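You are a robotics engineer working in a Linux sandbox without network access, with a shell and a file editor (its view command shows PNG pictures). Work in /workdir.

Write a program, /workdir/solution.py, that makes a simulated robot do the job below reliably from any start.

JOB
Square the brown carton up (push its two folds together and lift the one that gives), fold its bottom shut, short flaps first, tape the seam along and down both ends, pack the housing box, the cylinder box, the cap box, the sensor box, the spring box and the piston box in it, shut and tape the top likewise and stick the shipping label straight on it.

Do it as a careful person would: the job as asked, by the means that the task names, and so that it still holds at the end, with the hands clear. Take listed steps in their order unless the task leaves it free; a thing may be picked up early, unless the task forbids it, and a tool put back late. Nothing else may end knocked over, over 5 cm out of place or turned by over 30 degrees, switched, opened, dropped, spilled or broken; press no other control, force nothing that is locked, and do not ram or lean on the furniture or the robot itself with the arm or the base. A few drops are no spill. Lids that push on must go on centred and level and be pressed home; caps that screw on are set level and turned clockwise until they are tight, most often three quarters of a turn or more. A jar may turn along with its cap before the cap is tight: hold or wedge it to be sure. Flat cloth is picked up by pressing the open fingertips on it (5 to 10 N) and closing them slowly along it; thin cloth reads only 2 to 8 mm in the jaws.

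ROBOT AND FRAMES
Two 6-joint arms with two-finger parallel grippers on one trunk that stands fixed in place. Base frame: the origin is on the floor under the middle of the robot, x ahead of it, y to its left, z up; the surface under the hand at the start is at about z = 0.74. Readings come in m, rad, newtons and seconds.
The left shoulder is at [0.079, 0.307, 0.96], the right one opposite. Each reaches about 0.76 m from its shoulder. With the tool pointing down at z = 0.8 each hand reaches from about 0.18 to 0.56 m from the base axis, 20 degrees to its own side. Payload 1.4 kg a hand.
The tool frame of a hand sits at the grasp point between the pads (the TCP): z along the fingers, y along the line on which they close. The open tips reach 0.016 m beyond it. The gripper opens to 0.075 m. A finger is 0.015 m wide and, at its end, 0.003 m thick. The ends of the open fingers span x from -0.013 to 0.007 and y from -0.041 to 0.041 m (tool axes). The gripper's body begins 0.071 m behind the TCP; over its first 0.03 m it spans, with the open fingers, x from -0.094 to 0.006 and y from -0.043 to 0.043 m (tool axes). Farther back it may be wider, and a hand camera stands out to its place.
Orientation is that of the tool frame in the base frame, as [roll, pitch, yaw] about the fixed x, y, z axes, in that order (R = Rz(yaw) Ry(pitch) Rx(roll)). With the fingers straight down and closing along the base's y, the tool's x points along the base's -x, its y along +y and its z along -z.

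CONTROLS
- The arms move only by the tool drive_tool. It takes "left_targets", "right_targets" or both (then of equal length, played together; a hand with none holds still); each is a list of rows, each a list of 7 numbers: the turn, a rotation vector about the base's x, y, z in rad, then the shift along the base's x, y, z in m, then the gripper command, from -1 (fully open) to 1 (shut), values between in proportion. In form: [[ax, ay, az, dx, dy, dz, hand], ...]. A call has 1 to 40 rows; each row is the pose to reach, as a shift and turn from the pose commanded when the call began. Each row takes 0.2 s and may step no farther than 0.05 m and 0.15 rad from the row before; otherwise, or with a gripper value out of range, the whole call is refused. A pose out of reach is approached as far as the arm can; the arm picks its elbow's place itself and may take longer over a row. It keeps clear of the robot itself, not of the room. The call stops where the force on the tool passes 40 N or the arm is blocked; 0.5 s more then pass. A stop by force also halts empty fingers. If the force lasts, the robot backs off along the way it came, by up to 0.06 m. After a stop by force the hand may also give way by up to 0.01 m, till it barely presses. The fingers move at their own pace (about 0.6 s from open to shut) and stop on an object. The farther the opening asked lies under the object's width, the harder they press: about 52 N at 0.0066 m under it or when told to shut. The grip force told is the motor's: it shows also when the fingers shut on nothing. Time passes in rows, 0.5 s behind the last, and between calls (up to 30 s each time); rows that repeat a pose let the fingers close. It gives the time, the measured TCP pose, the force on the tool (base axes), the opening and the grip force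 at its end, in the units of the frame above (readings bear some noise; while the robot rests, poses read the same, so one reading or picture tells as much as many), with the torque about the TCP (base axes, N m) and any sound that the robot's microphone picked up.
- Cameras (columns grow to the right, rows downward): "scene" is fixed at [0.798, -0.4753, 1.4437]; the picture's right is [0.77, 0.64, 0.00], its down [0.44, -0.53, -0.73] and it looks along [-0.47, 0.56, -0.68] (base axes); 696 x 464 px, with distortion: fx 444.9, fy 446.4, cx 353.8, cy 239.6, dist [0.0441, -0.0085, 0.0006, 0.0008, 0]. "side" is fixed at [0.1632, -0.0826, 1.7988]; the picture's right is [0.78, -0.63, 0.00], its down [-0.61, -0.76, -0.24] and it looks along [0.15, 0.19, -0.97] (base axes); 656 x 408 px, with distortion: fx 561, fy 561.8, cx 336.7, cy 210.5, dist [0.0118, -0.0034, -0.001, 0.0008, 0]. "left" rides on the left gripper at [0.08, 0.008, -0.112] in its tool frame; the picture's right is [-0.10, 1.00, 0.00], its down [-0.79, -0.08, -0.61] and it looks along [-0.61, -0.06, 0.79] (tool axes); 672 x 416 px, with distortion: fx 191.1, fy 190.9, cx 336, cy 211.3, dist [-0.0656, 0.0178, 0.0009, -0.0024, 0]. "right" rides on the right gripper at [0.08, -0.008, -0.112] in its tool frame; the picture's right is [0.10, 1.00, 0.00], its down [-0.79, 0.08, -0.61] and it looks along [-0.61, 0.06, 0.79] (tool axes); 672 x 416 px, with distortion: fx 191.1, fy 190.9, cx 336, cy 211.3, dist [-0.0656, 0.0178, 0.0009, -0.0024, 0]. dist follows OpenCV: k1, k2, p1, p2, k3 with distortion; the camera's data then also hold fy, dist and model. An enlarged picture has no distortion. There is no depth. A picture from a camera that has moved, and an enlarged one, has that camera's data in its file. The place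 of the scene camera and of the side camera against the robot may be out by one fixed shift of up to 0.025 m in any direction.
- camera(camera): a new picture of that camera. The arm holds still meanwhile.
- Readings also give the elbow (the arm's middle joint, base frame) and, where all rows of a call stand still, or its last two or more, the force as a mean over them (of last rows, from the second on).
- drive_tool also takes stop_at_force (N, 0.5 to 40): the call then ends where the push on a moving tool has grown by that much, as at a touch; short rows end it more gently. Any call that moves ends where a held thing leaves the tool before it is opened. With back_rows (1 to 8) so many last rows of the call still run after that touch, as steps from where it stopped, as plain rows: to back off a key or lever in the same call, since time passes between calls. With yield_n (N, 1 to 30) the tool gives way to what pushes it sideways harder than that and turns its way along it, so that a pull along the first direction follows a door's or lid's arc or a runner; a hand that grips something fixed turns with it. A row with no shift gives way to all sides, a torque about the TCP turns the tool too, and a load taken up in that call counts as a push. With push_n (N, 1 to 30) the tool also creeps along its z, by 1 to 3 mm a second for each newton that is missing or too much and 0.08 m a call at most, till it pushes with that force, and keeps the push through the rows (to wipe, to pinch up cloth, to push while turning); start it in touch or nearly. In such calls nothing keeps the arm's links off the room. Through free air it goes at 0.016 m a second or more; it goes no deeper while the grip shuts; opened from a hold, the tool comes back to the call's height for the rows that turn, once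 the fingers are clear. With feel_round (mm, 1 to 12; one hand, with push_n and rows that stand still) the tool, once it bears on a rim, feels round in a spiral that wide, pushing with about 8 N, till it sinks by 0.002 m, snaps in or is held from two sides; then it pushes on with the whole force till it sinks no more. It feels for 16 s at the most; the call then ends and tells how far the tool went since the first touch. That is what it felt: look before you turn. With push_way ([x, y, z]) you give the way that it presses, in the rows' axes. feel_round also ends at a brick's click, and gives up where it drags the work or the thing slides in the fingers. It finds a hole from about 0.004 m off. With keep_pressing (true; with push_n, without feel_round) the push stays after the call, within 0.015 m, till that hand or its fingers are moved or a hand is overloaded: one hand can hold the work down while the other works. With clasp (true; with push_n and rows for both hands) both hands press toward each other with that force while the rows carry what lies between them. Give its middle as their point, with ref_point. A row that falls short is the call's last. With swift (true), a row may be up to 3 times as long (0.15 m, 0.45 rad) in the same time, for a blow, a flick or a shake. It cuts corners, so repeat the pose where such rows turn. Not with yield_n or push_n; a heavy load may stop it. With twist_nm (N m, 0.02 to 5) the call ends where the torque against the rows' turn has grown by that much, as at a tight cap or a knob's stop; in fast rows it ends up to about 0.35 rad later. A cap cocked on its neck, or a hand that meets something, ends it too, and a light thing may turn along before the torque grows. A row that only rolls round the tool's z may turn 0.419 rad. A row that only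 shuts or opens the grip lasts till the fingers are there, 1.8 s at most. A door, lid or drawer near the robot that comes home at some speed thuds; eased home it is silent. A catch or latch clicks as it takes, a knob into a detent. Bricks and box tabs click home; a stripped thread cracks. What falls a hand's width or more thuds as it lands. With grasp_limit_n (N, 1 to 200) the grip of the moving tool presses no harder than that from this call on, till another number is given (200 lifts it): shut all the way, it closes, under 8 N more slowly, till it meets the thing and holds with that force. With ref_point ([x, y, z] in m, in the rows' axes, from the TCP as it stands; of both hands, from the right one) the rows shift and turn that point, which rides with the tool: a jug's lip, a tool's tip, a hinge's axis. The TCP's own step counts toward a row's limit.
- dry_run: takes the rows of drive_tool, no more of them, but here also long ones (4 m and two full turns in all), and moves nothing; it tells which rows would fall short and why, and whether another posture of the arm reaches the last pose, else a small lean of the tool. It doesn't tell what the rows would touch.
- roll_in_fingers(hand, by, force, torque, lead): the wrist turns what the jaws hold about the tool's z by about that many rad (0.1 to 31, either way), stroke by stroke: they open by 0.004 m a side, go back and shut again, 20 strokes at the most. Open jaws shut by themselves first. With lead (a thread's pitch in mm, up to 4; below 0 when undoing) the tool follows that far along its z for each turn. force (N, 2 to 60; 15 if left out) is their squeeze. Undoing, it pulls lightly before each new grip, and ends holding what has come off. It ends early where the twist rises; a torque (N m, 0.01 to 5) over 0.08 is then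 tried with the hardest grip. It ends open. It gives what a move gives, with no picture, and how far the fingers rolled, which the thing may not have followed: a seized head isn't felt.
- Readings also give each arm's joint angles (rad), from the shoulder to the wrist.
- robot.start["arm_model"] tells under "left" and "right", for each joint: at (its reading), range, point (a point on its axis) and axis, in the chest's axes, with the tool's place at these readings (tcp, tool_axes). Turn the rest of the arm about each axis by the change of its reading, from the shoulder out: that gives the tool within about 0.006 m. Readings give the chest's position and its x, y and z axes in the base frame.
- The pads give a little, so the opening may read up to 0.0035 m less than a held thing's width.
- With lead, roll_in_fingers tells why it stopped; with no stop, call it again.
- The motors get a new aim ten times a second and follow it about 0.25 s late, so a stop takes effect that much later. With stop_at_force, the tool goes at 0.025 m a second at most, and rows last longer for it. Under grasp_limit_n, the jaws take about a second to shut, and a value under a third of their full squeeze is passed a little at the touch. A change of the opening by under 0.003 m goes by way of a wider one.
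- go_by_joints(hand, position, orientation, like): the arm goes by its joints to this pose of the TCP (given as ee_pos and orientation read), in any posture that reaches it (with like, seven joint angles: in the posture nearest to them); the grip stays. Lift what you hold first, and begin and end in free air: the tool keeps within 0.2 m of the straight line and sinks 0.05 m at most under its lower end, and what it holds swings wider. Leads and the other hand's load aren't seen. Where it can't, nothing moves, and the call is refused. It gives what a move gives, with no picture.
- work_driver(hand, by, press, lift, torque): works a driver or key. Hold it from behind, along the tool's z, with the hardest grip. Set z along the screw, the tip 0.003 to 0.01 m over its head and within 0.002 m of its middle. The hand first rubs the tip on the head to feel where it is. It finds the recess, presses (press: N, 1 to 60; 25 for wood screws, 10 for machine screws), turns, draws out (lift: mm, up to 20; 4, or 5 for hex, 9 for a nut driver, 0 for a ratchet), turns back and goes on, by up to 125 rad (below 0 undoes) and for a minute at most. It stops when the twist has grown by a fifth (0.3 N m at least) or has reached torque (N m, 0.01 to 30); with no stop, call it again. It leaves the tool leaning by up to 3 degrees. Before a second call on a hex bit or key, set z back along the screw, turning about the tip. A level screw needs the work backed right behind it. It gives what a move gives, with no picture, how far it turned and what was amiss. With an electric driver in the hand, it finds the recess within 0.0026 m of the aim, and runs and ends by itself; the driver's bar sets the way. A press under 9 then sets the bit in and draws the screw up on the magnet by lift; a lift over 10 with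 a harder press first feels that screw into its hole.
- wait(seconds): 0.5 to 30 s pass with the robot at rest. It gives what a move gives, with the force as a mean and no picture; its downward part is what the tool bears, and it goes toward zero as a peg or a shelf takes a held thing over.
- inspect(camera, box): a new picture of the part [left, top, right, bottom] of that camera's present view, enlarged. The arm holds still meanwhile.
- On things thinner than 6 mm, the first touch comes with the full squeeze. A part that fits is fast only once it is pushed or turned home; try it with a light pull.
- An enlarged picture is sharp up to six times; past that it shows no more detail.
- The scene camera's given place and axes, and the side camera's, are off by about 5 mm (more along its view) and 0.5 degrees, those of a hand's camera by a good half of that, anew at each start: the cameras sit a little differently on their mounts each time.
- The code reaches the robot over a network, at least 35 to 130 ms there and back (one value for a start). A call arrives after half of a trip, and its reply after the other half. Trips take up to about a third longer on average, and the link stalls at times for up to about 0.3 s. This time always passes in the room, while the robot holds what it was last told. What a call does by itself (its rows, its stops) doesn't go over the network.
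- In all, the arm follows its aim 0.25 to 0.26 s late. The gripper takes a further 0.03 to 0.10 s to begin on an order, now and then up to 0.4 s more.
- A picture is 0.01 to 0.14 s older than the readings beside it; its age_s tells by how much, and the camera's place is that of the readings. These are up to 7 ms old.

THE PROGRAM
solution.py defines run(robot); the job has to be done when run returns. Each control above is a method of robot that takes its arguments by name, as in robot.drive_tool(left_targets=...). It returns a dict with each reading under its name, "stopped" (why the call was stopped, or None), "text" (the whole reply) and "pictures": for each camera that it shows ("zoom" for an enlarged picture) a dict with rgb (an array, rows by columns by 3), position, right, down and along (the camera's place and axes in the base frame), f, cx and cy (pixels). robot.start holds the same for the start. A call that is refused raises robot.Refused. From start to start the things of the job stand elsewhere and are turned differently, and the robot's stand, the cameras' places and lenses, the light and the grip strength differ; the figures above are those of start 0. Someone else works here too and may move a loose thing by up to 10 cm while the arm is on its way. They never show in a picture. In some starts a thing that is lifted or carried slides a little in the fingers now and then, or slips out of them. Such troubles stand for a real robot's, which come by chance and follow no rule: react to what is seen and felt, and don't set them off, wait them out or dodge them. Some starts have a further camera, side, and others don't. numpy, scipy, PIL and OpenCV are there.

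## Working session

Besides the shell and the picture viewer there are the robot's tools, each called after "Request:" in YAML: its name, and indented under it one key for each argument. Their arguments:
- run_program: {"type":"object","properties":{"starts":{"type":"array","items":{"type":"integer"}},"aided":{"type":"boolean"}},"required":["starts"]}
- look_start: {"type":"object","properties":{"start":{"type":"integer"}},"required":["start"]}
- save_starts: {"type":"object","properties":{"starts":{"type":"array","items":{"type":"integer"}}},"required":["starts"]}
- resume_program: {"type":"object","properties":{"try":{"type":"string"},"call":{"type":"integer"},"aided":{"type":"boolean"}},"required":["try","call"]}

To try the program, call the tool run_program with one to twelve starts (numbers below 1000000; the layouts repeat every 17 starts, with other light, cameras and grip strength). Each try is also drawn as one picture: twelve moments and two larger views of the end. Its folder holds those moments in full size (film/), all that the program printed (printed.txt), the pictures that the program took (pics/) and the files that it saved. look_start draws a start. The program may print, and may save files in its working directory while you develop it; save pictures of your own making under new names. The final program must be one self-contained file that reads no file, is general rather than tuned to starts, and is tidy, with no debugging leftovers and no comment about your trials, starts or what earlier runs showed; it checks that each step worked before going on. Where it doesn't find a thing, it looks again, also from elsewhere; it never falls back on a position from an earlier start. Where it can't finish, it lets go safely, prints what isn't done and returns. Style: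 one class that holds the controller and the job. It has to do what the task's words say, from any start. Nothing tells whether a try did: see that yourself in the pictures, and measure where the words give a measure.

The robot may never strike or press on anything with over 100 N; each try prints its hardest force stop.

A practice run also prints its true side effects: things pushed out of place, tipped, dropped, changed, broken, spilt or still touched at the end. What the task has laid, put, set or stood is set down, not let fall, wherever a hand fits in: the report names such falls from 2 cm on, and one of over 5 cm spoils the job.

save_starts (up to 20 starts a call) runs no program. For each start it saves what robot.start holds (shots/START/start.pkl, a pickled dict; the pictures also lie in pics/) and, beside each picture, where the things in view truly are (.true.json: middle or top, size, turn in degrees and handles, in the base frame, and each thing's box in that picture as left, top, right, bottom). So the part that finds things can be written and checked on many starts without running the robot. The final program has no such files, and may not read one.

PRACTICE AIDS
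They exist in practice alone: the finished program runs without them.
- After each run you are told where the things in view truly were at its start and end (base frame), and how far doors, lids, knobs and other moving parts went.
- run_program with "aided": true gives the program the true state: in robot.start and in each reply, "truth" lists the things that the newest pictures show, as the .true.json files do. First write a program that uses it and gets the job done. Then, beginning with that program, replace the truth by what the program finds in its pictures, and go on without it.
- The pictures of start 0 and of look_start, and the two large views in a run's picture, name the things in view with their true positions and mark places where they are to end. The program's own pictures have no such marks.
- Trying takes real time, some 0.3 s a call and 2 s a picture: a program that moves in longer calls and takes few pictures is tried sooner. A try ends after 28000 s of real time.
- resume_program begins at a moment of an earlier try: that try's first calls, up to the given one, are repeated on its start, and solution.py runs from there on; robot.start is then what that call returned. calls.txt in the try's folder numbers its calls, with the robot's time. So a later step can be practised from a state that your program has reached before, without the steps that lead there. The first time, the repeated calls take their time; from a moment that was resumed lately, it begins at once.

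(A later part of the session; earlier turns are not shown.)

```bash
cd /workdir; cat src/h_carton.py
```

```text
    # ------------------------------------------------------------ working on the carton

    def refind(self, views, model, guess, spread, screens, widely):
        """Fits a model that begins with x, y and yaw, seeking it round about if need be: numbers and share."""
        found = [fit(views, model, guess, spread, screens=screens)[::2]]
        middle = np.mean([part.pos for part in model(guess)], 0)
        for view in best_views(views, middle, 0.15, 2) if widely and found[0][1] < 0.72 else ():
            for _, *place in search([view], lambda *site: model(np.r_[site, guess[3:]]), guess[:2], 0.14,
                                    guess[2] + np.arange(-48, 49, 8), screens, 0.01)[:3]:
                found.append(fit(views, model, np.r_[place, guess[3:]], spread, screens=screens)[::2])
        return max(found, key=lambda result: result[1])

    def fit_carton(self, views, carton, widely):
        def shaped(x):
            return carton._replace(site=x[:3], corner=x[3], upper=x[4:])

        spread = np.r_[PLACE_DOUBT, 0.5 if carton.lower or carton.corner < 5 else 8,
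                       np.where(np.abs(carton.upper) < 10, 2, 12)]
        x, share = self.refind(views, lambda x: shaped(x).parts(), np.r_[carton.site, carton.corner, carton.upper],
                               spread, self.obstacles(["carton", "board"])[1:], widely)
        return shaped(x), share

    def merit(self, views, carton, share):
        """How well a state of the carton explains the views: by its outline, what it covers and its inner edges."""
        parts, others = carton.parts(), self.obstacles(["carton"])[1:]
        return share + sum(cover(view, parts, others, self.carton.centre()) / 0.02
                           + inner_edges(view, parts, others) / 330 for view in views)

    def see(self):
        """Looks at the carton with all cameras: it is in one of the `outcomes`, and in the first if held down."""
        self.outcomes = self.outcomes or (self.carton,)
        states = self.outcomes[:1] if self.aims["left"].force.any() else self.outcomes
        self.carton = states[0]
        x, y, height = self.carton.centre()
        site, idle = vec(x, y, self.carton.site[2]), [hand for hand in HANDS if not self.busy(hand)]
        self.approach(*at_site(site, self.steps_for(watching(height, site[2], idle), site, ())))
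        views = self.watch(states[0].centre(), 0.27) + [self.look(hand) for hand in idle]
        for widely in (False, True):
            carton, share = max((self.fit_carton(views, state, widely) for state in states),
                                key=lambda seen: self.merit(views, *seen))
            if share > 0.72:
                break
        if share < 0.5:
            raise RuntimeError("the carton is not as it should be")
        self.carton, self.outcomes = carton, ()
        for name in ("gun", "board"):
            if name in self.places:
                self.update(name, views, name == "gun")
        return views

    def update(self, name, views, widely=False):
        """Corrects a thing's place by the views; tells whether they show it."""
        place, share = self.refind(views, lambda x: THINGS[name].model(*x), self.places[name], PLACE_DOUBT,
                                   self.obstacles([name, "board"])[1:], widely)
        if share > 0.65:
            self.places[name] = place
        return share > 0.65

    def approach(self, step):
        """Takes the hands to a step, first the one that would be in the other's way."""
        def room(hand):
            other = OTHER[hand]
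            return self.clearance(self.body(hand, getattr(step, hand)), self.body(other, self.aims[other]), STAND)

        for hand in sorted(aims_of(step), key=room, reverse=True):
            self.travel(hand, getattr(step, hand))

    def steps_for(self, recipe, site, without=("carton",)):
        plan = self.plan([recipe], site, without)
        if plan.margin < -0.02:
            raise RuntimeError("there is no room to work")
        return plan.steps[0]

    def begin(self, recipe, *changes):
        """Goes to a recipe's first step, checks from there where the carton is, and gives the steps at that site.

        Each of the `changes` tells how the carton may be after them.
        """
        steps = self.steps_for(recipe, self.carton.site)
        self.park(*set(HANDS) - set(aims_of(steps[0])))
        self.approach(at_site(self.carton.site, steps)[0])
        views = self.watch(self.carton.centre(), 0.27) + [self.look(hand) for hand in aims_of(steps[0])]
        seen, share = self.fit_carton(views, self.carton, False)
        if share < 0.45 or np.linalg.norm(seen.centre() - self.carton.centre()) > 0.015:
            raise RuntimeError("the carton has moved")
        self.carton, self.outcomes = seen, (*(seen._replace(**change) for change in changes), seen)
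        return at_site(seen.site, steps)

    def perform(self, recipe, *changes):
        """Goes through a recipe and looks what has come of it."""
        self.move(*self.begin(recipe, *changes))
        self.see()

    def site_for(self, recipes, enough):
        """A better site for these recipes than the carton's own, or None if that has room enough."""
        here = min(self.plan(recipes, self.carton.site).margin,
                   *self.footing(rim_balls(self.carton), planes(self.obstacles(["carton"])), self.carton.site))
        if here > enough:
            return None
        there = self.plan(recipes, self.carton.site, roaming=self.carton)
        return there.site if there.margin > here + 0.005 else None

    def fingertip(self, hand):
        pos, rot = self.true_pose(hand)
        return pos + rot @ CORNER

    def span(self):
        return np.linalg.norm(self.fingertip("left") - self.fingertip("right"))

    def square_up(self):
        for enough in (0.004, -0.002, -0.006) if self.carton.corner < 12 else ():
            site = self.site_for([squaring(), hoisting()], enough)
            if site is None:
                break
            self.perform(carrying(pressing(), pressing(), seen_from(self.carton.site, site), 1.8), {"site": site})
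        steps = self.begin(squaring(), {"corner": 88}, {"corner": 35})
        touch, push, lift, finish = steps[:3], steps[3:7], steps[7:9], steps[9:]
        self.move(*touch)
        for hand in HANDS:
            self.errors[hand][14] += np.clip(TABLE - self.fingertip(hand)[2], -0.004, 0.004)
        self.move(*push)
        flat = self.span()
        if flat < LENGTH + WIDTH - 0.028:
            raise RuntimeError("a fingertip slipped off its fold")
        for harder in (1.05, 1.2, 1.35):
            self.move(Step(*(aim._replace(force=harder * aim.force) for aim in lift[0][:2]), 0.008, 2), lift[1])
            if flat - self.span() > 0.004:
                break
        if not 0.004 < flat - self.span() < 0.045:
            self.move(lift[0], *push[::-1], touch[1])
            raise RuntimeError("the carton did not open")
        self.move(*finish)
        self.see()

    def stand_up(self):
        site = self.plan([tucking(TABLE + RIM, 170), pinching(90), dangling()], TUCKING_SITE,
                         roaming=self.carton._replace(lying=False)).site
        self.perform(carrying(hoisting(self.carton.corner), dangling(), seen_from(self.carton.site, site)),
                     {"site": site, "lying": False})

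    def tuck_bottom(self):
        square, tuck = self.carton._replace(corner=90), tucking(TABLE + RIM, 170)
        if max(square.upper) < 12:
            site = self.plan([tuck, pinching(90), towing(TABLE + RIM)], square.site, roaming=square).site
            self.perform(carrying(pinching(self.carton.corner), pinching(92), seen_from(square.site, site)),
                         {"site": site, "corner": 90})
        self.perform(tuck, {"upper": (90, 0, 90, 0)})

    def lay_down(self):
        site = self.carton.site + OFF_MIDDLE * heading(self.carton.site[2] + 90)
        self.perform(ROLL_DOWN, Carton(site, 90, lower=90)._asdict())

    def turn_upright(self):
        site = self.carton.site - OFF_MIDDLE * heading(self.carton.site[2] + 90)
        self.perform(ROLL_OVER, {"site": site, "lying": False})

    def tow(self, recipes, liked, reserved=()):
        """Drags the standing carton to where these recipes have most room."""
        hold, friction = towing(self.carton.centre()[2]), 0.3 + 0.25 * len(self.done & set(BOXES))
        site = self.plan([*recipes, hold], liked, roaming=self.carton, reserved=reserved).site
        if not alike(site, self.carton.site):
            self.perform(carrying(hold, hold, seen_from(self.carton.site, site), friction), {"site": site})

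    def tuck_top(self):
        tuck = tucking(TABLE + FACE, 124)
        self.tow([tuck], TUCKING_SITE)
        self.perform(tuck, *({"upper": (right, 0, left, 0)} for right, left in ((65, 65), (65, 15), (15, 65))))

    # ------------------------------------------------------------ taking things up

    def locate(self, name):
        """Looks all over the table for a thing that is not where it was; gives its name as it now stands, or None."""
        stances = [stance for stance in THINGS if stance.startswith(name)]
        self.places = {other: place for other, place in self.places.items() if other not in stances}
        views = self.look_round(OVER_MIDDLE + OVER_SIDE)
        place, merit, stance = max(((*self.find(stance, views, self.haunt(name, True), 0.55), stance)
                                    for stance in stances), key=lambda found: found[1])
        if merit < 0.27:
            return None
        self.places[stance] = place
        return stance

    def take(self, name, recipe):
        """Takes up a thing by a recipe in the frame of its place, after a look from just above it."""
        for _ in range(4):
            if name not in self.places:
                raise RuntimeError(f"the {name} is not where it was")
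            place = self.places[name]
            turns = (0, 180) if name in BLOCKS else (0,)
            plan = min((self.plan([recipe], place + (0, 0, by), [name, "board"]) for by in turns),
                       key=lambda plan: np.linalg.norm(plan.costs))
            if plan.margin < -0.03:
                del self.places[name]
                raise RuntimeError(f"the {name} is out of reach")
            self.places[name], steps = plan.site, plan.steps[0]
            self.approach(at_site(plan.site, steps)[0])
            views = self.watch(vec(*place[:2], TABLE), 0.27) + [self.look(hand) for hand in aims_of(steps[0])]
            if not (self.update(name, views, True) or any(self.update(name, [view]) for view in views[::-1])):
                del self.places[name]
            elif alike(self.places[name], plan.site):
                self.update(name, views[-1:])
                off_board = np.any(np.abs(seen_from(self.places["board"], self.places[name])[:2]) > BOARD_SIZE / 2)
                self.move(*at_site(self.places[name], steps, (TABLE - BOARD_TOP) * (name in BLOCKS and off_board)))
                return self.places.pop(name)
        raise RuntimeError(f"the {name} does not lie still")

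    def true_grasp(self, hand, views, parts, grasp):
        """How a hand truly holds a thing with these parts."""
        pos, rot = self.true_pose(hand)

        def changed(x):
            return grasp[0] + x[:3], from_rotvec(x[3:]) @ grasp[1]

        def model(x):
            axes = rot @ changed(x)[1].T
            return [part._replace(pos=pos - axes @ changed(x)[0], rot=axes) for part in parts]

        x, _, share = fit(views, model, np.zeros(6), (0.008, 0.001, 0.004, 0.015, 0.06, 0.015))
        return changed(x if share > 0.4 else np.zeros(6))

    def gun_grasp(self):
        views = self.watch(self.aims["right"].pos, 0.25) + [self.look("right")]
        return self.true_grasp("right", views, lying_gun(0, 0, 0), GUN_GRASP)

    # ------------------------------------------------------------ sealing

    def seal(self, end):
        """Shuts the long flaps that face up and tapes them."""
        centre = self.carton.centre()[2]
        shutting, *later = {"bottom": (shutting_bottom, ROLL_DOWN, ROLL_OVER),
                            "top": (shutting_top, Recipe(labelling, []))}[end]
        if "gun" not in self.places and not self.locate("gun"):
            raise RuntimeError("the tape gun is not to be seen")
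        if max(self.carton.upper[1::2]) < 12:
            self.tow([shutting(), taping(centre), *later], TAPING_SITE, [self.room_for_gun()])
        changes = [{"upper": (90, far, 90, near)} for far, near in ((90, 90), (50, 50), (90, 25), (45, 8), (15, 50))]
        if min(self.carton.upper[1::2]) < 72:
            bent = max(self.carton.upper[1], 0)
            self.perform(shutting(bent) if bent < 30 else shutting_again(centre, bent), *changes)
        self.outcomes = tuple(self.carton._replace(**change) for change in changes)
        if min(self.carton.upper[1::2]) < 55:
            raise RuntimeError("the long flaps did not shut")
        self.carton, self.outcomes = self.outcomes[0], self.outcomes[:2]
        place = self.take("gun", taking_gun())
        self.gun_home = place if self.gun_home is None else self.gun_home
        self.tape()
        self.put_gun_back()
        if not np.nanmin(self.tape_profile(self.see())) > 0.2:
            raise RuntimeError("the tape has a gap")
        self.done.add(end)

    def room_for_gun(self):
        """The space that the carton must leave for the hand that takes the gun."""
        body = self.body("right", at_site(self.places["gun"], taking_gun().steps(0.058))[1].right)
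        return shadow(np.vstack([body.hand, body.links]) + (0, 0, 0, 0.008), self.carton.centre()[2] + FACE)

    def tape(self):
        centre, site = self.carton.centre()[2], self.carton.site
        self.travel("right", at_site(site, self.steps_for(taping(centre), site))[0].right)
        above, hold, *steps = at_site(site, self.steps_for(taping(centre, self.gun_grasp()), site))
        if not self.busy("left"):
            self.travel("left", above.left)
            self.move(hold)
        self.move(above._replace(left=None), *steps)

    def tape_profile(self, views):
        """How much yellower the seam is than the card beside it, from the left leg's end to the right one's."""
        top, rot = self.carton.centre() + FACE * Z, turn(Z, self.carton.site[2])
        depths = np.arange(0.014, 0.036, 0.01)
        spots = ([(-END * X - depth * Z, -X) for depth in depths[::-1]]
                 + [(x * X, Z) for x in np.linspace(-0.1, 0.1, 21)] + [(END * X - depth * Z, X) for depth in depths])
        profile = np.full(len(spots), np.nan)
        for index, (spot, normal) in enumerate(spots):
            points = top + (spot + np.outer((-0.008, 0.008, -0.045, 0.045), Y)) @ rot.T
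            for view in views:
                pixels, facing = project(view, points), unit(view["pose"][0] - points[0]) @ rot @ normal
                if facing > 0.25 and sample(view["free"], pixels).min() > 0.9:
                    yellow = sample(view["tone"], pixels) @ (1, -1, 0)
                    profile[index] = np.fmax(profile[index], yellow[:2].min() - yellow[2:].mean())
        return profile

    def put_gun_back(self):
        """Lays the gun where it was taken from, allowing for its turning a little as it is let go."""
        self.park("left")
        home = self.gun_home - (0, 0, 5)
        self.approach(at_site(home, self.steps_for(taking_gun(), home))[-1])
        above, beside, down, low, high = at_site(home, self.steps_for(taking_gun(self.gun_grasp()), home))
        self.move(high, low._replace(pace=0.012), down._replace(pace=0.004, hold=1, grips=None))
        self.places["gun"], self.gun_home = self.gun_home, None
        self.move(beside._replace(hold=3), above)

    # ------------------------------------------------------------ packing and labelling

    def pack(self, name):
        if not self.busy("left"):
            stance = name if name in self.places else self.locate(name)
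            if stance is None and np.linalg.norm((self.lost_at - self.carton.centre())[:2]) < END:
                self.done.add(name)
                return
            if stance in FALLEN:
                yaw = self.take(stance, laying(stance))[2] + 90 * stance.endswith("end")
                self.places[name] = vec(*self.aims["left"].pos[:2], yaw)
            if not self.done & set(BOXES) or self.plan([stowing(name)], self.carton.site).margin < -0.01:
                self.tow([stowing(box) for box in BOXES if box not in self.done], PACKING_SITE)
            self.park("right")
            self.take(name, taking_box(name))
        self.approach(at_site(self.carton.site, self.steps_for(stowing(name), self.carton.site))[0])
        grasp = self.true_grasp("left", [self.look("left")], box_parts(name, 0, 0, 0), box_grasp(name))
        self.move(*self.begin(stowing(name, grasp[0] - box_grasp(name)[0])))
        self.done.add(name)

    def lay_label(self):
        self.park("left")
        if not self.busy("right"):
            if "label" not in self.places:
                self.locate("label")
            self.places["label"] = self.take("label", Recipe(taking_label, []))
        self.approach(at_site(self.carton.site, self.steps_for(Recipe(labelling, []), self.carton.site))[0])
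        views = self.watch(self.carton.centre() + 0.08 * Z, 0.2) + [self.look("right")]
        seen, share = self.fit_carton(views, self.carton, False)
        if share < 0.45 or not alike(seen.site, self.carton.site):
            raise RuntimeError("the carton has moved")
        hanging, _, share = fit(views, lambda x: label_parts(LABEL_SPOT + vec(0.016, 0, x[3]), x[4], *x[:3]),
                                np.r_[self.carton.site, CARTON_TOP + 0.079, 46], (0.01, 0.01, 10, 0.004, 4))
        if share < 0.4:
            raise RuntimeError("the label does not hang in the fingers as it should")
        self.move(*at_site(seen.site, at_site(seen_from(hanging[:3], self.carton.site), labelling()[1:])))
        self.done.add("laid")

    def press_label(self):
        views, site = self.see(), self.carton.site
        place, share = self.refind(views, lambda x: label_parts(CARTON_TOP * Z, 0, *x),
                                   site + turn(Z, site[2]) @ LABEL_SPOT, PLACE_DOUBT, (), True)
        if share < 0.5:
            raise RuntimeError("the label is not on the carton")
        steps = at_site(place, self.steps_for(dabbing(), place))
        self.park("left")
        self.approach(steps[0])
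        self.move(*steps)
        self.done.add("pressed")
```

```bash
cd /workdir; cat src/f_core.py src/i_job.py
```

```text
class Packer:
    """Controls the robot and does the job."""

    def __init__(self, robot):
        self.robot = robot
        self.readings = robot.start
        self.cameras = {name: picture for name, picture in robot.start["pictures"].items() if name != "zoom"}
        self.errors = {name: np.zeros(18 if name in HANDS else 6) for name in self.cameras}
        self.casts = {}
        self.places = {}
        self.carton = self.gun_home = None
        self.lost_at = ZERO
        self.outcomes = ()
        self.done = set()
        self.room = self.table = np.full(FLOOR.shape[:2], 1, np.float32)
        self.sent = {hand: self.read_pose(hand) for hand in HANDS}
        self.aims = {hand: Aim(*self.sent[hand], WIDE) for hand in HANDS}
        self.unsure = set()
        self.drag = {hand: np.zeros(6) for hand in HANDS}

    # ------------------------------------------------------------ readings

    def call(self, control, **arguments):
        reply = getattr(self.robot, control)(**arguments)
        if "left_ee_pos" in reply:
            self.readings = reply
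        return reply

    def read_pose(self, hand):
        return (vec(*self.readings[hand + "_ee_pos"]),
                Rotation.from_euler("xyz", self.readings[hand + "_orientation"]).as_matrix())

    def opening(self, hand):
        return self.readings[hand + "_opening"]

    def true_pose(self, hand, read=None, errors=None):
        """Where the tool truly is when its pose reads so."""
        errors = self.errors[hand] if errors is None else errors
        arm = chain(hand, joints_for(hand, *(read or self.read_pose(hand)))[0] + errors[:6])
        tilt, pivot = from_rotvec(errors[15:18]), vec(0.4, 0, TABLE)
        return pivot + errors[12:15] + tilt @ (arm.tcp - pivot), tilt @ arm.rot

    def joints(self, hand, aim):
        """The joint angles, as they would read, that put the tool truly at the aim, and their room."""
        errors = self.errors[hand]
        tilt, pivot = from_rotvec(-errors[15:18]), vec(0.4, 0, TABLE)
        joints, room = joints_for(hand, pivot + tilt @ (aim.pos - errors[12:15] - pivot), tilt @ aim.rot)
        joints -= errors[:6]
        return joints, min(joint_room(joints), room + 0.1)

    def aim_at(self, hand, joints):
        return Aim(*self.true_pose(hand, chain(hand, vec(*joints))[:2]), self.aims[hand].opening,
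                   load=self.aims[hand].load)

    # ------------------------------------------------------------ moving

    def command(self, hand, aim, drag):
        joints = loaded(hand, aim, self.joints(hand, aim)[0]) + drag
        return chain(hand, np.clip(joints, JOINT_RANGE[:, 0] + 0.02, JOINT_RANGE[:, 1] - 0.02))[:2]

    def move(self, *steps):
        """Takes the hands through the steps, in as few calls as may be."""
        paths = {hand: [self.aims[hand]] for step in steps for hand in aims_of(step)}
        for index, step in enumerate(steps):
            ends = {hand: (path[-1], getattr(step, hand) or path[-1]) for hand, path in paths.items()}
            count = max(self.rows_between(hand, *ends[hand], step.pace) for hand in paths)
            for hand, (start, end) in ends.items():
                paths[hand] += [blend(start, end, row / count) for row in range(1, count + 1)] + [end] * step.hold
            if step.grips or step.short or step.exact or index == len(steps) - 1:
                for first in range(1, len(paths[hand]), 40):
                    self.drive({hand: path[first:first + 40] for hand, path in paths.items()})
                if step.exact:
                    self.settle(step)
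                paths = {hand: [self.aims[hand]] for hand in paths}
                self.check(step)

    def miss(self, hand, aim):
        """From where the aim's point of the tool is to where it should be."""
        pos, rot = self.true_pose(hand)
        return aim.pos - pos + (aim.rot - rot) @ aim.at

    def check(self, step):
        for hand, aim in aims_of(step).items():
            if step.grips and not max(step.grips - 0.006, 0.0004) < self.opening(hand) < step.grips + 0.005:
                raise RuntimeError(f"the {hand} hand does not hold what it should")
            if step.short and self.miss(hand, aim)[2] < -step.short:
                raise RuntimeError(f"the {hand} hand does not get down to where it should")

    def settle(self, step):
        """Nudges the hands till they are at their aims, but for the way in which they press."""
        for _ in range(3):
            nudged = {}
            for hand, aim in aims_of(step).items():
                miss = self.miss(hand, aim)
                miss -= unit(aim.force) * (miss @ unit(aim.force))
                if np.linalg.norm(miss) > 0.05:
                    raise RuntimeError(f"something holds the {hand} hand back")
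                if np.linalg.norm(miss) > 0.0016:
                    nudge = np.clip(0.8 * miss, -0.012, 0.012)
                    nudged[hand] = [aim._replace(pos=self.aims[hand].pos + share * nudge) for share in (0.4, 0.8, 1)]
            if not nudged:
                return
            self.drive(nudged)

    def rows_between(self, hand, start, end, pace):
        (pos0, rot0), (pos1, rot1) = (self.command(hand, aim, 0) for aim in (start, end))
        return int(max(np.linalg.norm(pos1 - pos0) / pace, np.linalg.norm(to_rotvec(rot1 @ rot0.T)) / 0.12)) + 1

    def rows_for(self, hand, path):
        """The rows that take a hand along a path, leading each joint by what its friction holds it back."""
        (sent_pos, sent_rot), before, rows = self.sent[hand], self.joints(hand, self.aims[hand])[0], [np.zeros(7)]
        for aim in path:
            joints, last = self.joints(hand, aim)[0], from_rotvec(rows[-1][:3])
            self.drag[hand], before = np.clip(self.drag[hand] + 2 * (joints - before), -JOINT_DRAG, JOINT_DRAG), joints
            pos, rot = self.command(hand, aim, self.drag[hand])
            turned = from_rotvec(at_most(to_rotvec(rot @ sent_rot.T @ last.T), 0.145)) @ last
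            moved = rows[-1][3:6] + at_most(pos - sent_pos - rows[-1][3:6], 0.049)
            rows.append(np.r_[to_rotvec(turned), moved, 1 - 2 * aim.opening / WIDE])
        return np.array(rows)

    def drive(self, paths):
        """Sends the hands along paths of equal length, going on past rows that fall only a little short."""
        rows = {hand: self.rows_for(hand, path) for hand, path in paths.items()}
        reply = self.call("drive_tool", **{hand + "_targets": rows[hand][1:].tolist() for hand in paths},
                          grasp_limit_n=min(aim.load.squeeze for path in paths.values() for aim in path))
        if reply["stopped"]:
            for hand in HANDS:
                self.sent[hand] = self.read_pose(hand)
                self.aims[hand] = Aim(*self.true_pose(hand), self.aims[hand].opening, load=self.aims[hand].load)
            self.unsure = set(HANDS)
            raise RuntimeError(reply["stopped"])
        shorts = {hand: (int(row), float(metres), float(radians)) for hand, row, metres, radians in re.findall(
            r"(left|right) hand out of reach.*?row (\d+).*?short by (\S+) m and (\S+) rad", reply["text"])}
        done = min([row for row, _, _ in shorts.values()] + [len(path) for path in paths.values()])
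        for hand, path in paths.items():
            (before, row), (_, metres, radians) = rows[hand][done - 1:done + 1], shorts.get(hand, ZERO)
            self.sent[hand] = (self.sent[hand][0] + row[3:6] + at_most((before - row)[3:6], metres),
                               from_rotvec(row[:3] + at_most((before - row)[:3], radians)) @ self.sent[hand][1])
            self.aims[hand] = path[done - 1]
        self.unsure |= set(shorts)
        for hand, (_, metres, radians) in shorts.items():
            if metres > 0.03 or radians > 0.14:
                self.aims[hand] = self.aim_at(hand, joints_for(hand, *self.sent[hand])[0])
                raise RuntimeError(f"the {hand} hand cannot reach where it should")
        if any(path[done:] for path in paths.values()):
            self.drive({hand: path[done:] for hand, path in paths.items()})

    def body(self, hand, aim):
        joints, room = self.joints(hand, aim)
        told = loaded(hand, aim, joints)
        balls, arm = hand_balls(round(aim.opening, 3)), chain(hand, told)
        links = link_balls(arm)
        return Body(np.vstack([placed(np.vstack([balls, aim.load.balls]), aim.pos, aim.rot), links[-2:]]),
                    np.vstack([placed(balls, arm.tcp, arm.rot), links[-2:]]), links[:-2],
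                    min(room - 0.1, joint_room(told), 2 * (JOINT_GIVE - np.abs(told - joints).max()),
                        6 * (TOOL_GIVE - np.linalg.norm(arm.tcp - aim.pos))))

    def clearance(self, own, other, solids):
        """The room to spare between one arm's body and the other's, the stand, walls and solids."""
        real = np.vstack([own.hand, own.links])
        least = min(gap(np.vstack([own.told, own.links[-3:]]), STAND) - 0.028, gap(own.hand, STAND) - 0.012,
                    gap(real, solids), (on_floor(self.room, real) - 1.55 * real[:, 3]).min())
        if other is not None:
            least = min(least, apart(real, np.vstack([other.hand, other.links])) - 0.01,
                        apart(own.told, other.told) - 0.013, apart(own.told[:-2], other.links) - 0.05,
                        apart(own.links, np.vstack([other.told[:-2], other.links])) - 0.05)
        return least

    def obstacles(self, without=()):
        """The parts of all things that stand on the table."""
        parts = [TABLE_TOP] + (self.carton.parts() if self.carton and "carton" not in without else [])
        for name, place in self.places.items():
            if name not in without and name != "carton":
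                parts += THINGS[name].model(*place)
        return parts

    def travel(self, hand, goal):
        """Takes a hand through free air to an aim, round whatever is in the way."""
        solids, other = planes(self.obstacles()), self.body(OTHER[hand], self.aims[OTHER[hand]])
        first, last = (np.clip(self.joints(hand, aim)[0], *JOINT_RANGE.T) for aim in (self.aims[hand], goal))

        def on_the_way(joints):
            return self.aim_at(hand, joints)._replace(opening=goal.opening)

        def spare(joints):
            return self.clearance(self.body(hand, on_the_way(joints)), other, solids)

        def between(stops):
            return np.vstack([np.linspace(a, b, int(np.abs((b - a) * JOINT_LEVER).sum() / 0.04) + 2)[1:]
                              for a, b in zip(stops, stops[1:])])

        ends = [(joints, min(spare(joints), 0.02) - 0.003) for joints in (first, last)]
        chance = np.random.default_rng(0)
        detours = [[np.clip(first + share * (last - first) + chance.normal(0, size, 6) / np.sqrt(JOINT_LEVER),
                            JOINT_RANGE[:, 0] + 0.05, JOINT_RANGE[:, 1] - 0.05) for share in shares]
                   for size in np.linspace(0.05, 0.4, 250) for shares in ((0.5,), (0.1, 0.9))]
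        best = (-np.inf, None)
        for stops in [[]] + detours:
            path, worst = between([first, *stops, last]), 0
            for joints in chance.permutation(path):
                wanted = min(0.02, *(end + 0.1 * np.abs((joints - at) * JOINT_LEVER).sum() for at, end in ends))
                worst = min(worst, spare(joints) - wanted)
                if worst < best[0]:
                    break
            else:
                best = (worst, path)
            if best[0] >= 0:
                break
        if best[0] < -0.022:
            raise RuntimeError(f"there is no free way for the {hand} hand")
        self.move(*(Step(**{hand: aim}, pace=0.04) for aim in [*map(on_the_way, best[1][:-1]), goal]))

    def park(self, *hands):
        for hand in hands:
            if np.abs(self.joints(hand, self.aims[hand])[0] - PARKED).max() > 0.02:
                self.travel(hand, self.aim_at(hand, PARKED))
            if hand in self.unsure:
                self.unsure.remove(hand)
                self.call("go_by_joints", hand=hand, position=self.sent[hand][0].tolist(),
                          orientation=Rotation.from_matrix(self.sent[hand][1]).as_euler("xyz").tolist(),
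                          like=list(self.readings[hand + "_joint angles"]))

    # ------------------------------------------------------------ planning

    def busy(self, hand):
        """Whether a hand presses on something or carries it."""
        return bool(self.aims[hand].force.any() or self.aims[hand].load.name)

    def margins(self, steps, solids):
        """For each aim of the steps, the room to spare in the joints and round the arm, in metres."""
        margins, bodies = [], {hand: self.body(hand, self.aims[hand]) for hand in HANDS if self.busy(hand)}
        for step in steps:
            bodies.update({hand: self.body(hand, aim) for hand, aim in aims_of(step).items()})
            for hand in aims_of(step):
                margins += [0.1 * bodies[hand].room, self.clearance(bodies[hand], bodies.get(OTHER[hand]), solids)]
        return margins

    def footing(self, rim, solids, site):
        """The room to spare round a carton's rim at a site, and between its foot and the table's edge."""
        balls = placed(rim, vec(*site[:2], 0), turn(Z, site[2]))
        return [gap(balls, solids), on_floor(self.room, balls).min() - 0.02,
                on_floor(self.table, 0.75 * balls[:, :2] + 0.25 * site[:2]).min()]

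    def plan(self, recipes, site, without=("carton",), roaming=None, reserved=()):
        """Chooses the recipes' arguments, and a site for a `roaming` carton, so that most room is left."""
        solids = planes(self.obstacles(without))
        footing = partial(self.footing, roaming and rim_balls(roaming), planes([*self.obstacles(without), *reserved]))
        sites = [(0.15, site[0], 0.65), (-0.4, site[1], 0.4), (-160, site[2], 30)] if roaming else []
        low, best, high = np.reshape(sum((list(recipe.choices) for recipe in recipes), sites), (-1, 3)).T
        liked = 1 + np.clip((best - low) / (high - low), 0.02, 0.98)

        @lru_cache(None)
        def judge(index, place, choice):
            steps = recipes[index].steps(*choice)
            return steps, self.margins(at_site(place, steps), solids)

        def outcome(shares):
            values = iter(low + (shares - 1) * (high - low))
            place = vec(*islice(values, 3)) if roaming else site
            judged = [judge(index, tuple(place), tuple(islice(values, len(recipe.choices))))
                      for index, recipe in enumerate(recipes)]
            margins = sum((margins for _, margins in judged), [])
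            if roaming:
                margins += footing(place) * 4 + [footing(on_way)[0] + EASE
                                                 for on_way in np.linspace(roaming.site, place, 6)[1:-1]]
            lack = np.maximum(1 - np.array(margins) / EASE, 0)
            return Plan(min(margins), place, [steps for steps, _ in judged],
                        np.r_[lack * (1 + np.minimum(lack, 3)), 0.7 * (shares - liked)])

        def cost(shares):
            return np.linalg.norm(outcome(shares).costs)

        if len(liked) == 0 or cost(liked) == 0:
            return outcome(liked)
        chance, starts = np.random.default_rng(0), [liked]
        spread = np.where(np.arange(len(liked)) < len(sites), 1, 6)
        for _ in range(6000 if roaming else 12):
            shares = np.clip(liked + chance.normal(0.1, 0.15, len(liked)), 1.02, 1.98)
            shares[:len(sites)] = chance.uniform(1, 2, len(sites))
            if len(starts) < 120 and (not roaming or min(footing(low + (shares - 1) * (high - low))) > 0):
                starts.append(shares)
        starts.sort(key=cost)
        found = starts[0]
        for index in range(7 if roaming else 2):
            nearby = np.clip(found + chance.normal(0, 0.02, (30, len(liked))) * spread, 1.02, 1.98)
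            start = starts[index] if index < min(len(starts), 4) else min(nearby, key=cost)
            found = min(found, optimize.least_squares(lambda x: outcome(x).costs, start, bounds=(1, 2), diff_step=0.002,
                                                      x_scale=0.03 * spread, ftol=0.003, max_nfev=18).x, key=cost)
            if cost(found) < 1 + 0.25 * index:
                break
        return outcome(found)

    # ------------------------------------------------------------ looking

    def camera_pose(self, view, errors):
        pos, rot = view["given"]
        if view["camera"] not in HANDS:
            return pos + errors[:3], from_rotvec(errors[3:]) @ rot
        (read_pos, read_rot), (true_pos, true_rot) = view["read"], self.true_pose(view["camera"], view["read"], errors)
        return (true_pos + true_rot @ (read_rot.T @ (pos - read_pos) + errors[6:9]),
                true_rot @ from_rotvec(errors[9:12]) @ read_rot.T @ rot)

    def optics(self, camera, picture):
        view = {"camera": camera, "read": camera in HANDS and self.read_pose(camera), "maps": {},
                "given": (vec(*picture["position"]), frame(vec(*picture["along"]), x=vec(*picture["right"]))),
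                "focal": vec(picture["f"], picture.get("fy", picture["f"])),
                "middle": vec(picture["cx"], picture["cy"]), "dist": vec(*picture.get("dist", np.zeros(5)))}
        view["pose"] = self.camera_pose(view, self.errors[camera])
        return view

    def develop(self, camera, picture):
        """A picture with its optics, its colours freed of the cast, and a mask of the robot's arms."""
        view = self.optics(camera, picture)
        view["rgb"] = cv2.GaussianBlur(np.asarray(picture["rgb"], np.float32), (0, 0), 0.7)
        logs = np.log(view["rgb"] + 4)
        tone = np.dstack([logs[..., 0] - logs[..., 1], logs[..., 2] - logs[..., 1], logs.mean(2)])
        if camera not in self.casts:
            self.casts[camera] = colour_cast(view, tone)
        view["tone"] = tone - self.casts[camera]
        height, width = tone.shape[:2]
        grid = np.stack(np.meshgrid(np.arange(2, width, 4), np.arange(2, height, 4)), -1)
        ways, hidden = rays(view, grid), False
        for hand in HANDS:
            balls = np.vstack(self.body(hand, Aim(*self.true_pose(hand), self.opening(hand)))[::2])
            offsets, radii = balls[:, :3] - view["pose"][0], balls[:, 3] + (0.003 if hand == camera else 0.01)
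            tangents = (offsets ** 2).sum(1) - radii ** 2
            hidden |= (ways @ offsets[tangents > 0.003].T > np.sqrt(tangents[tangents > 0.003])).any(1)
        if view["pose"][0][0] < 0.2:
            hidden |= first_hits(view["pose"][0], ways, [BEAM])[1] == 0
        view["free"] = cv2.resize(1 - hidden.reshape(grid.shape[:2]).astype(np.float32), (width, height))
        return view

    def look(self, camera):
        return self.develop(camera, self.call("camera", camera=camera)["pictures"][camera])

    def watch(self, point, radius):
        """Enlarged views of a place from the fixed cameras."""
        views = []
        for camera in sorted(set(self.cameras) - set(HANDS)):
            optics = self.optics(camera, self.cameras[camera])
            half = radius * optics["focal"] / np.linalg.norm(point - optics["pose"][0])
            size = np.shape(self.cameras[camera]["rgb"])[1::-1]
            box = np.clip(project(optics, point) + [-half, half], 0, size).astype(int)
            if (box[1] - box[0] > 0.8 * half).all():
                reply = self.call("inspect", camera=camera, box=box.ravel().tolist())
                views.append(self.develop(camera, reply["pictures"]["zoom"]))
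        return views

    def find(self, name, views, region, least=0.45):
        """Seeks a thing within a region of FLOOR: its place, or None, and how well the views bear it out."""
        thing, others = THINGS[name], self.obstacles([name, "board"])
        best, merit = None, 0
        for middle in patches(mosaic(views, thing.colour, thing.height) * region, thing.width, region, thing.patches):
            near = best_views(views, vec(*middle, TABLE + thing.height), 0.02 + 0.7 * thing.width, 5)
            for view in near[:3]:
                rough = search([view], thing.model, middle, 0.015 + thing.width / 3, thing.yaws, others[1:],
                               0.004 + thing.width / 30)
                for _, *guess in rough[rough[:, 0] > max(merit, 0.15)][:2]:
                    place, _, share = fit([view], lambda x: thing.model(*x), guess, PLACE_DOUBT,
                                          (0.012, 0.007, 0.004), others[1:])
                    if share > least and gap(np.array([[*place[:2], TABLE + 0.02, 0.015]]), planes(others)) > 0:
                        support = share * np.mean([search([each], thing.model, place[:2], 0.008, place[2:], others[1:],
                                                          0.004)[0, 0] for each in near])
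                        best, merit = (place, support) if support > merit else (best, merit)
        return best, merit
    # ------------------------------------------------------------ the job

    def undone(self):
        """The stages that are still to do, by how the carton was last seen: words and action."""
        done, carton = self.done, self.carton or Carton(ZERO)
        turned, long_flaps_bent = carton.lower > 0, max(carton.upper[1::2]) > 12
        return [(words, action) for words, action, finished in (
            ("find the things", self.survey, "survey" in done),
            ("square the carton up", self.square_up, carton.corner > 70 or not carton.lying),
            ("stand it on end", self.stand_up, turned or not carton.lying),
            ("fold the short bottom flaps", self.tuck_bottom, turned or long_flaps_bent or min(carton.upper[::2]) > 80),
            ("shut and tape the bottom", partial(self.seal, "bottom"), "bottom" in done),
            ("lay the carton down", self.lay_down, turned),
            ("turn it upright", self.turn_upright, turned and not carton.lying),
            *((f"pack the {name} box", partial(self.pack, name), name in done) for name in BOXES),
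            ("fold the short top flaps", self.tuck_top, turned and (long_flaps_bent or min(carton.upper[::2]) > 50)),
            ("shut and tape the top", partial(self.seal, "top"), "top" in done),
            ("lay the label on", self.lay_label, "laid" in done),
            ("press the label down", self.press_label, "pressed" in done)) if not finished]

    def let_go(self):
        """Takes the force off both hands and draws them back; they keep only what they carry."""
        eased, back = {}, {}
        for hand, aim in self.aims.items():
            here = Aim(*self.true_pose(hand), aim.opening, load=aim.load)
            if aim.load.name and (self.opening(hand) > 0.012 or aim.load.name == "label"):
                eased[hand], back[hand] = here, shifted(here, np.clip(1.0 - here.pos[2], 0.02, 0.12) * Z)
            else:
                self.lost_at = here.pos if aim.load.name else self.lost_at
                opening = min(self.opening(hand) + 0.008, WIDE) if aim.opening == 0 else aim.opening
                eased[hand] = here._replace(opening=opening, load=NO_LOAD)
                back[hand] = shifted(eased[hand], 0.015 * Z - 0.05 * here.rot[:, 2])
            if min(self.margins([Step(**{hand: back[hand]})], STAND)) < -0.012:
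                back[hand] = eased[hand]
        self.move(Step(**eased, pace=0.01, hold=3), Step(**back, pace=0.01))

    def recover(self):
        """After trouble: frees the hands, puts the gun back and looks at the carton anew."""
        self.let_go()
        if self.aims["right"].load.name == "gun" and self.gun_home is not None:
            self.put_gun_back()
        self.park(*HANDS)
        if "survey" in self.done:
            self.see()

    def attempt(self, action):
        """Tells whether an action went through without trouble."""
        try:
            action()
        except (RuntimeError, self.robot.Refused) as trouble:
            print("Trouble:", trouble)
            return False
        return True

    def work(self):
        tries, sound = Counter(), True
        while sound and (stages := self.undone()) and tries[stages[0][0]] < TRIES:
            words, action = stages[0]
            tries[words] += 1
            sound = any(self.attempt(each) for each in (action, self.recover, self.recover, self.recover))
        if not sound:
            self.attempt(self.let_go)
        self.attempt(partial(self.park, *HANDS))
        if self.undone():
            print("Not done:", ", ".join(words for words, _ in self.undone()))


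def run(robot):
    Packer(robot).work()
```

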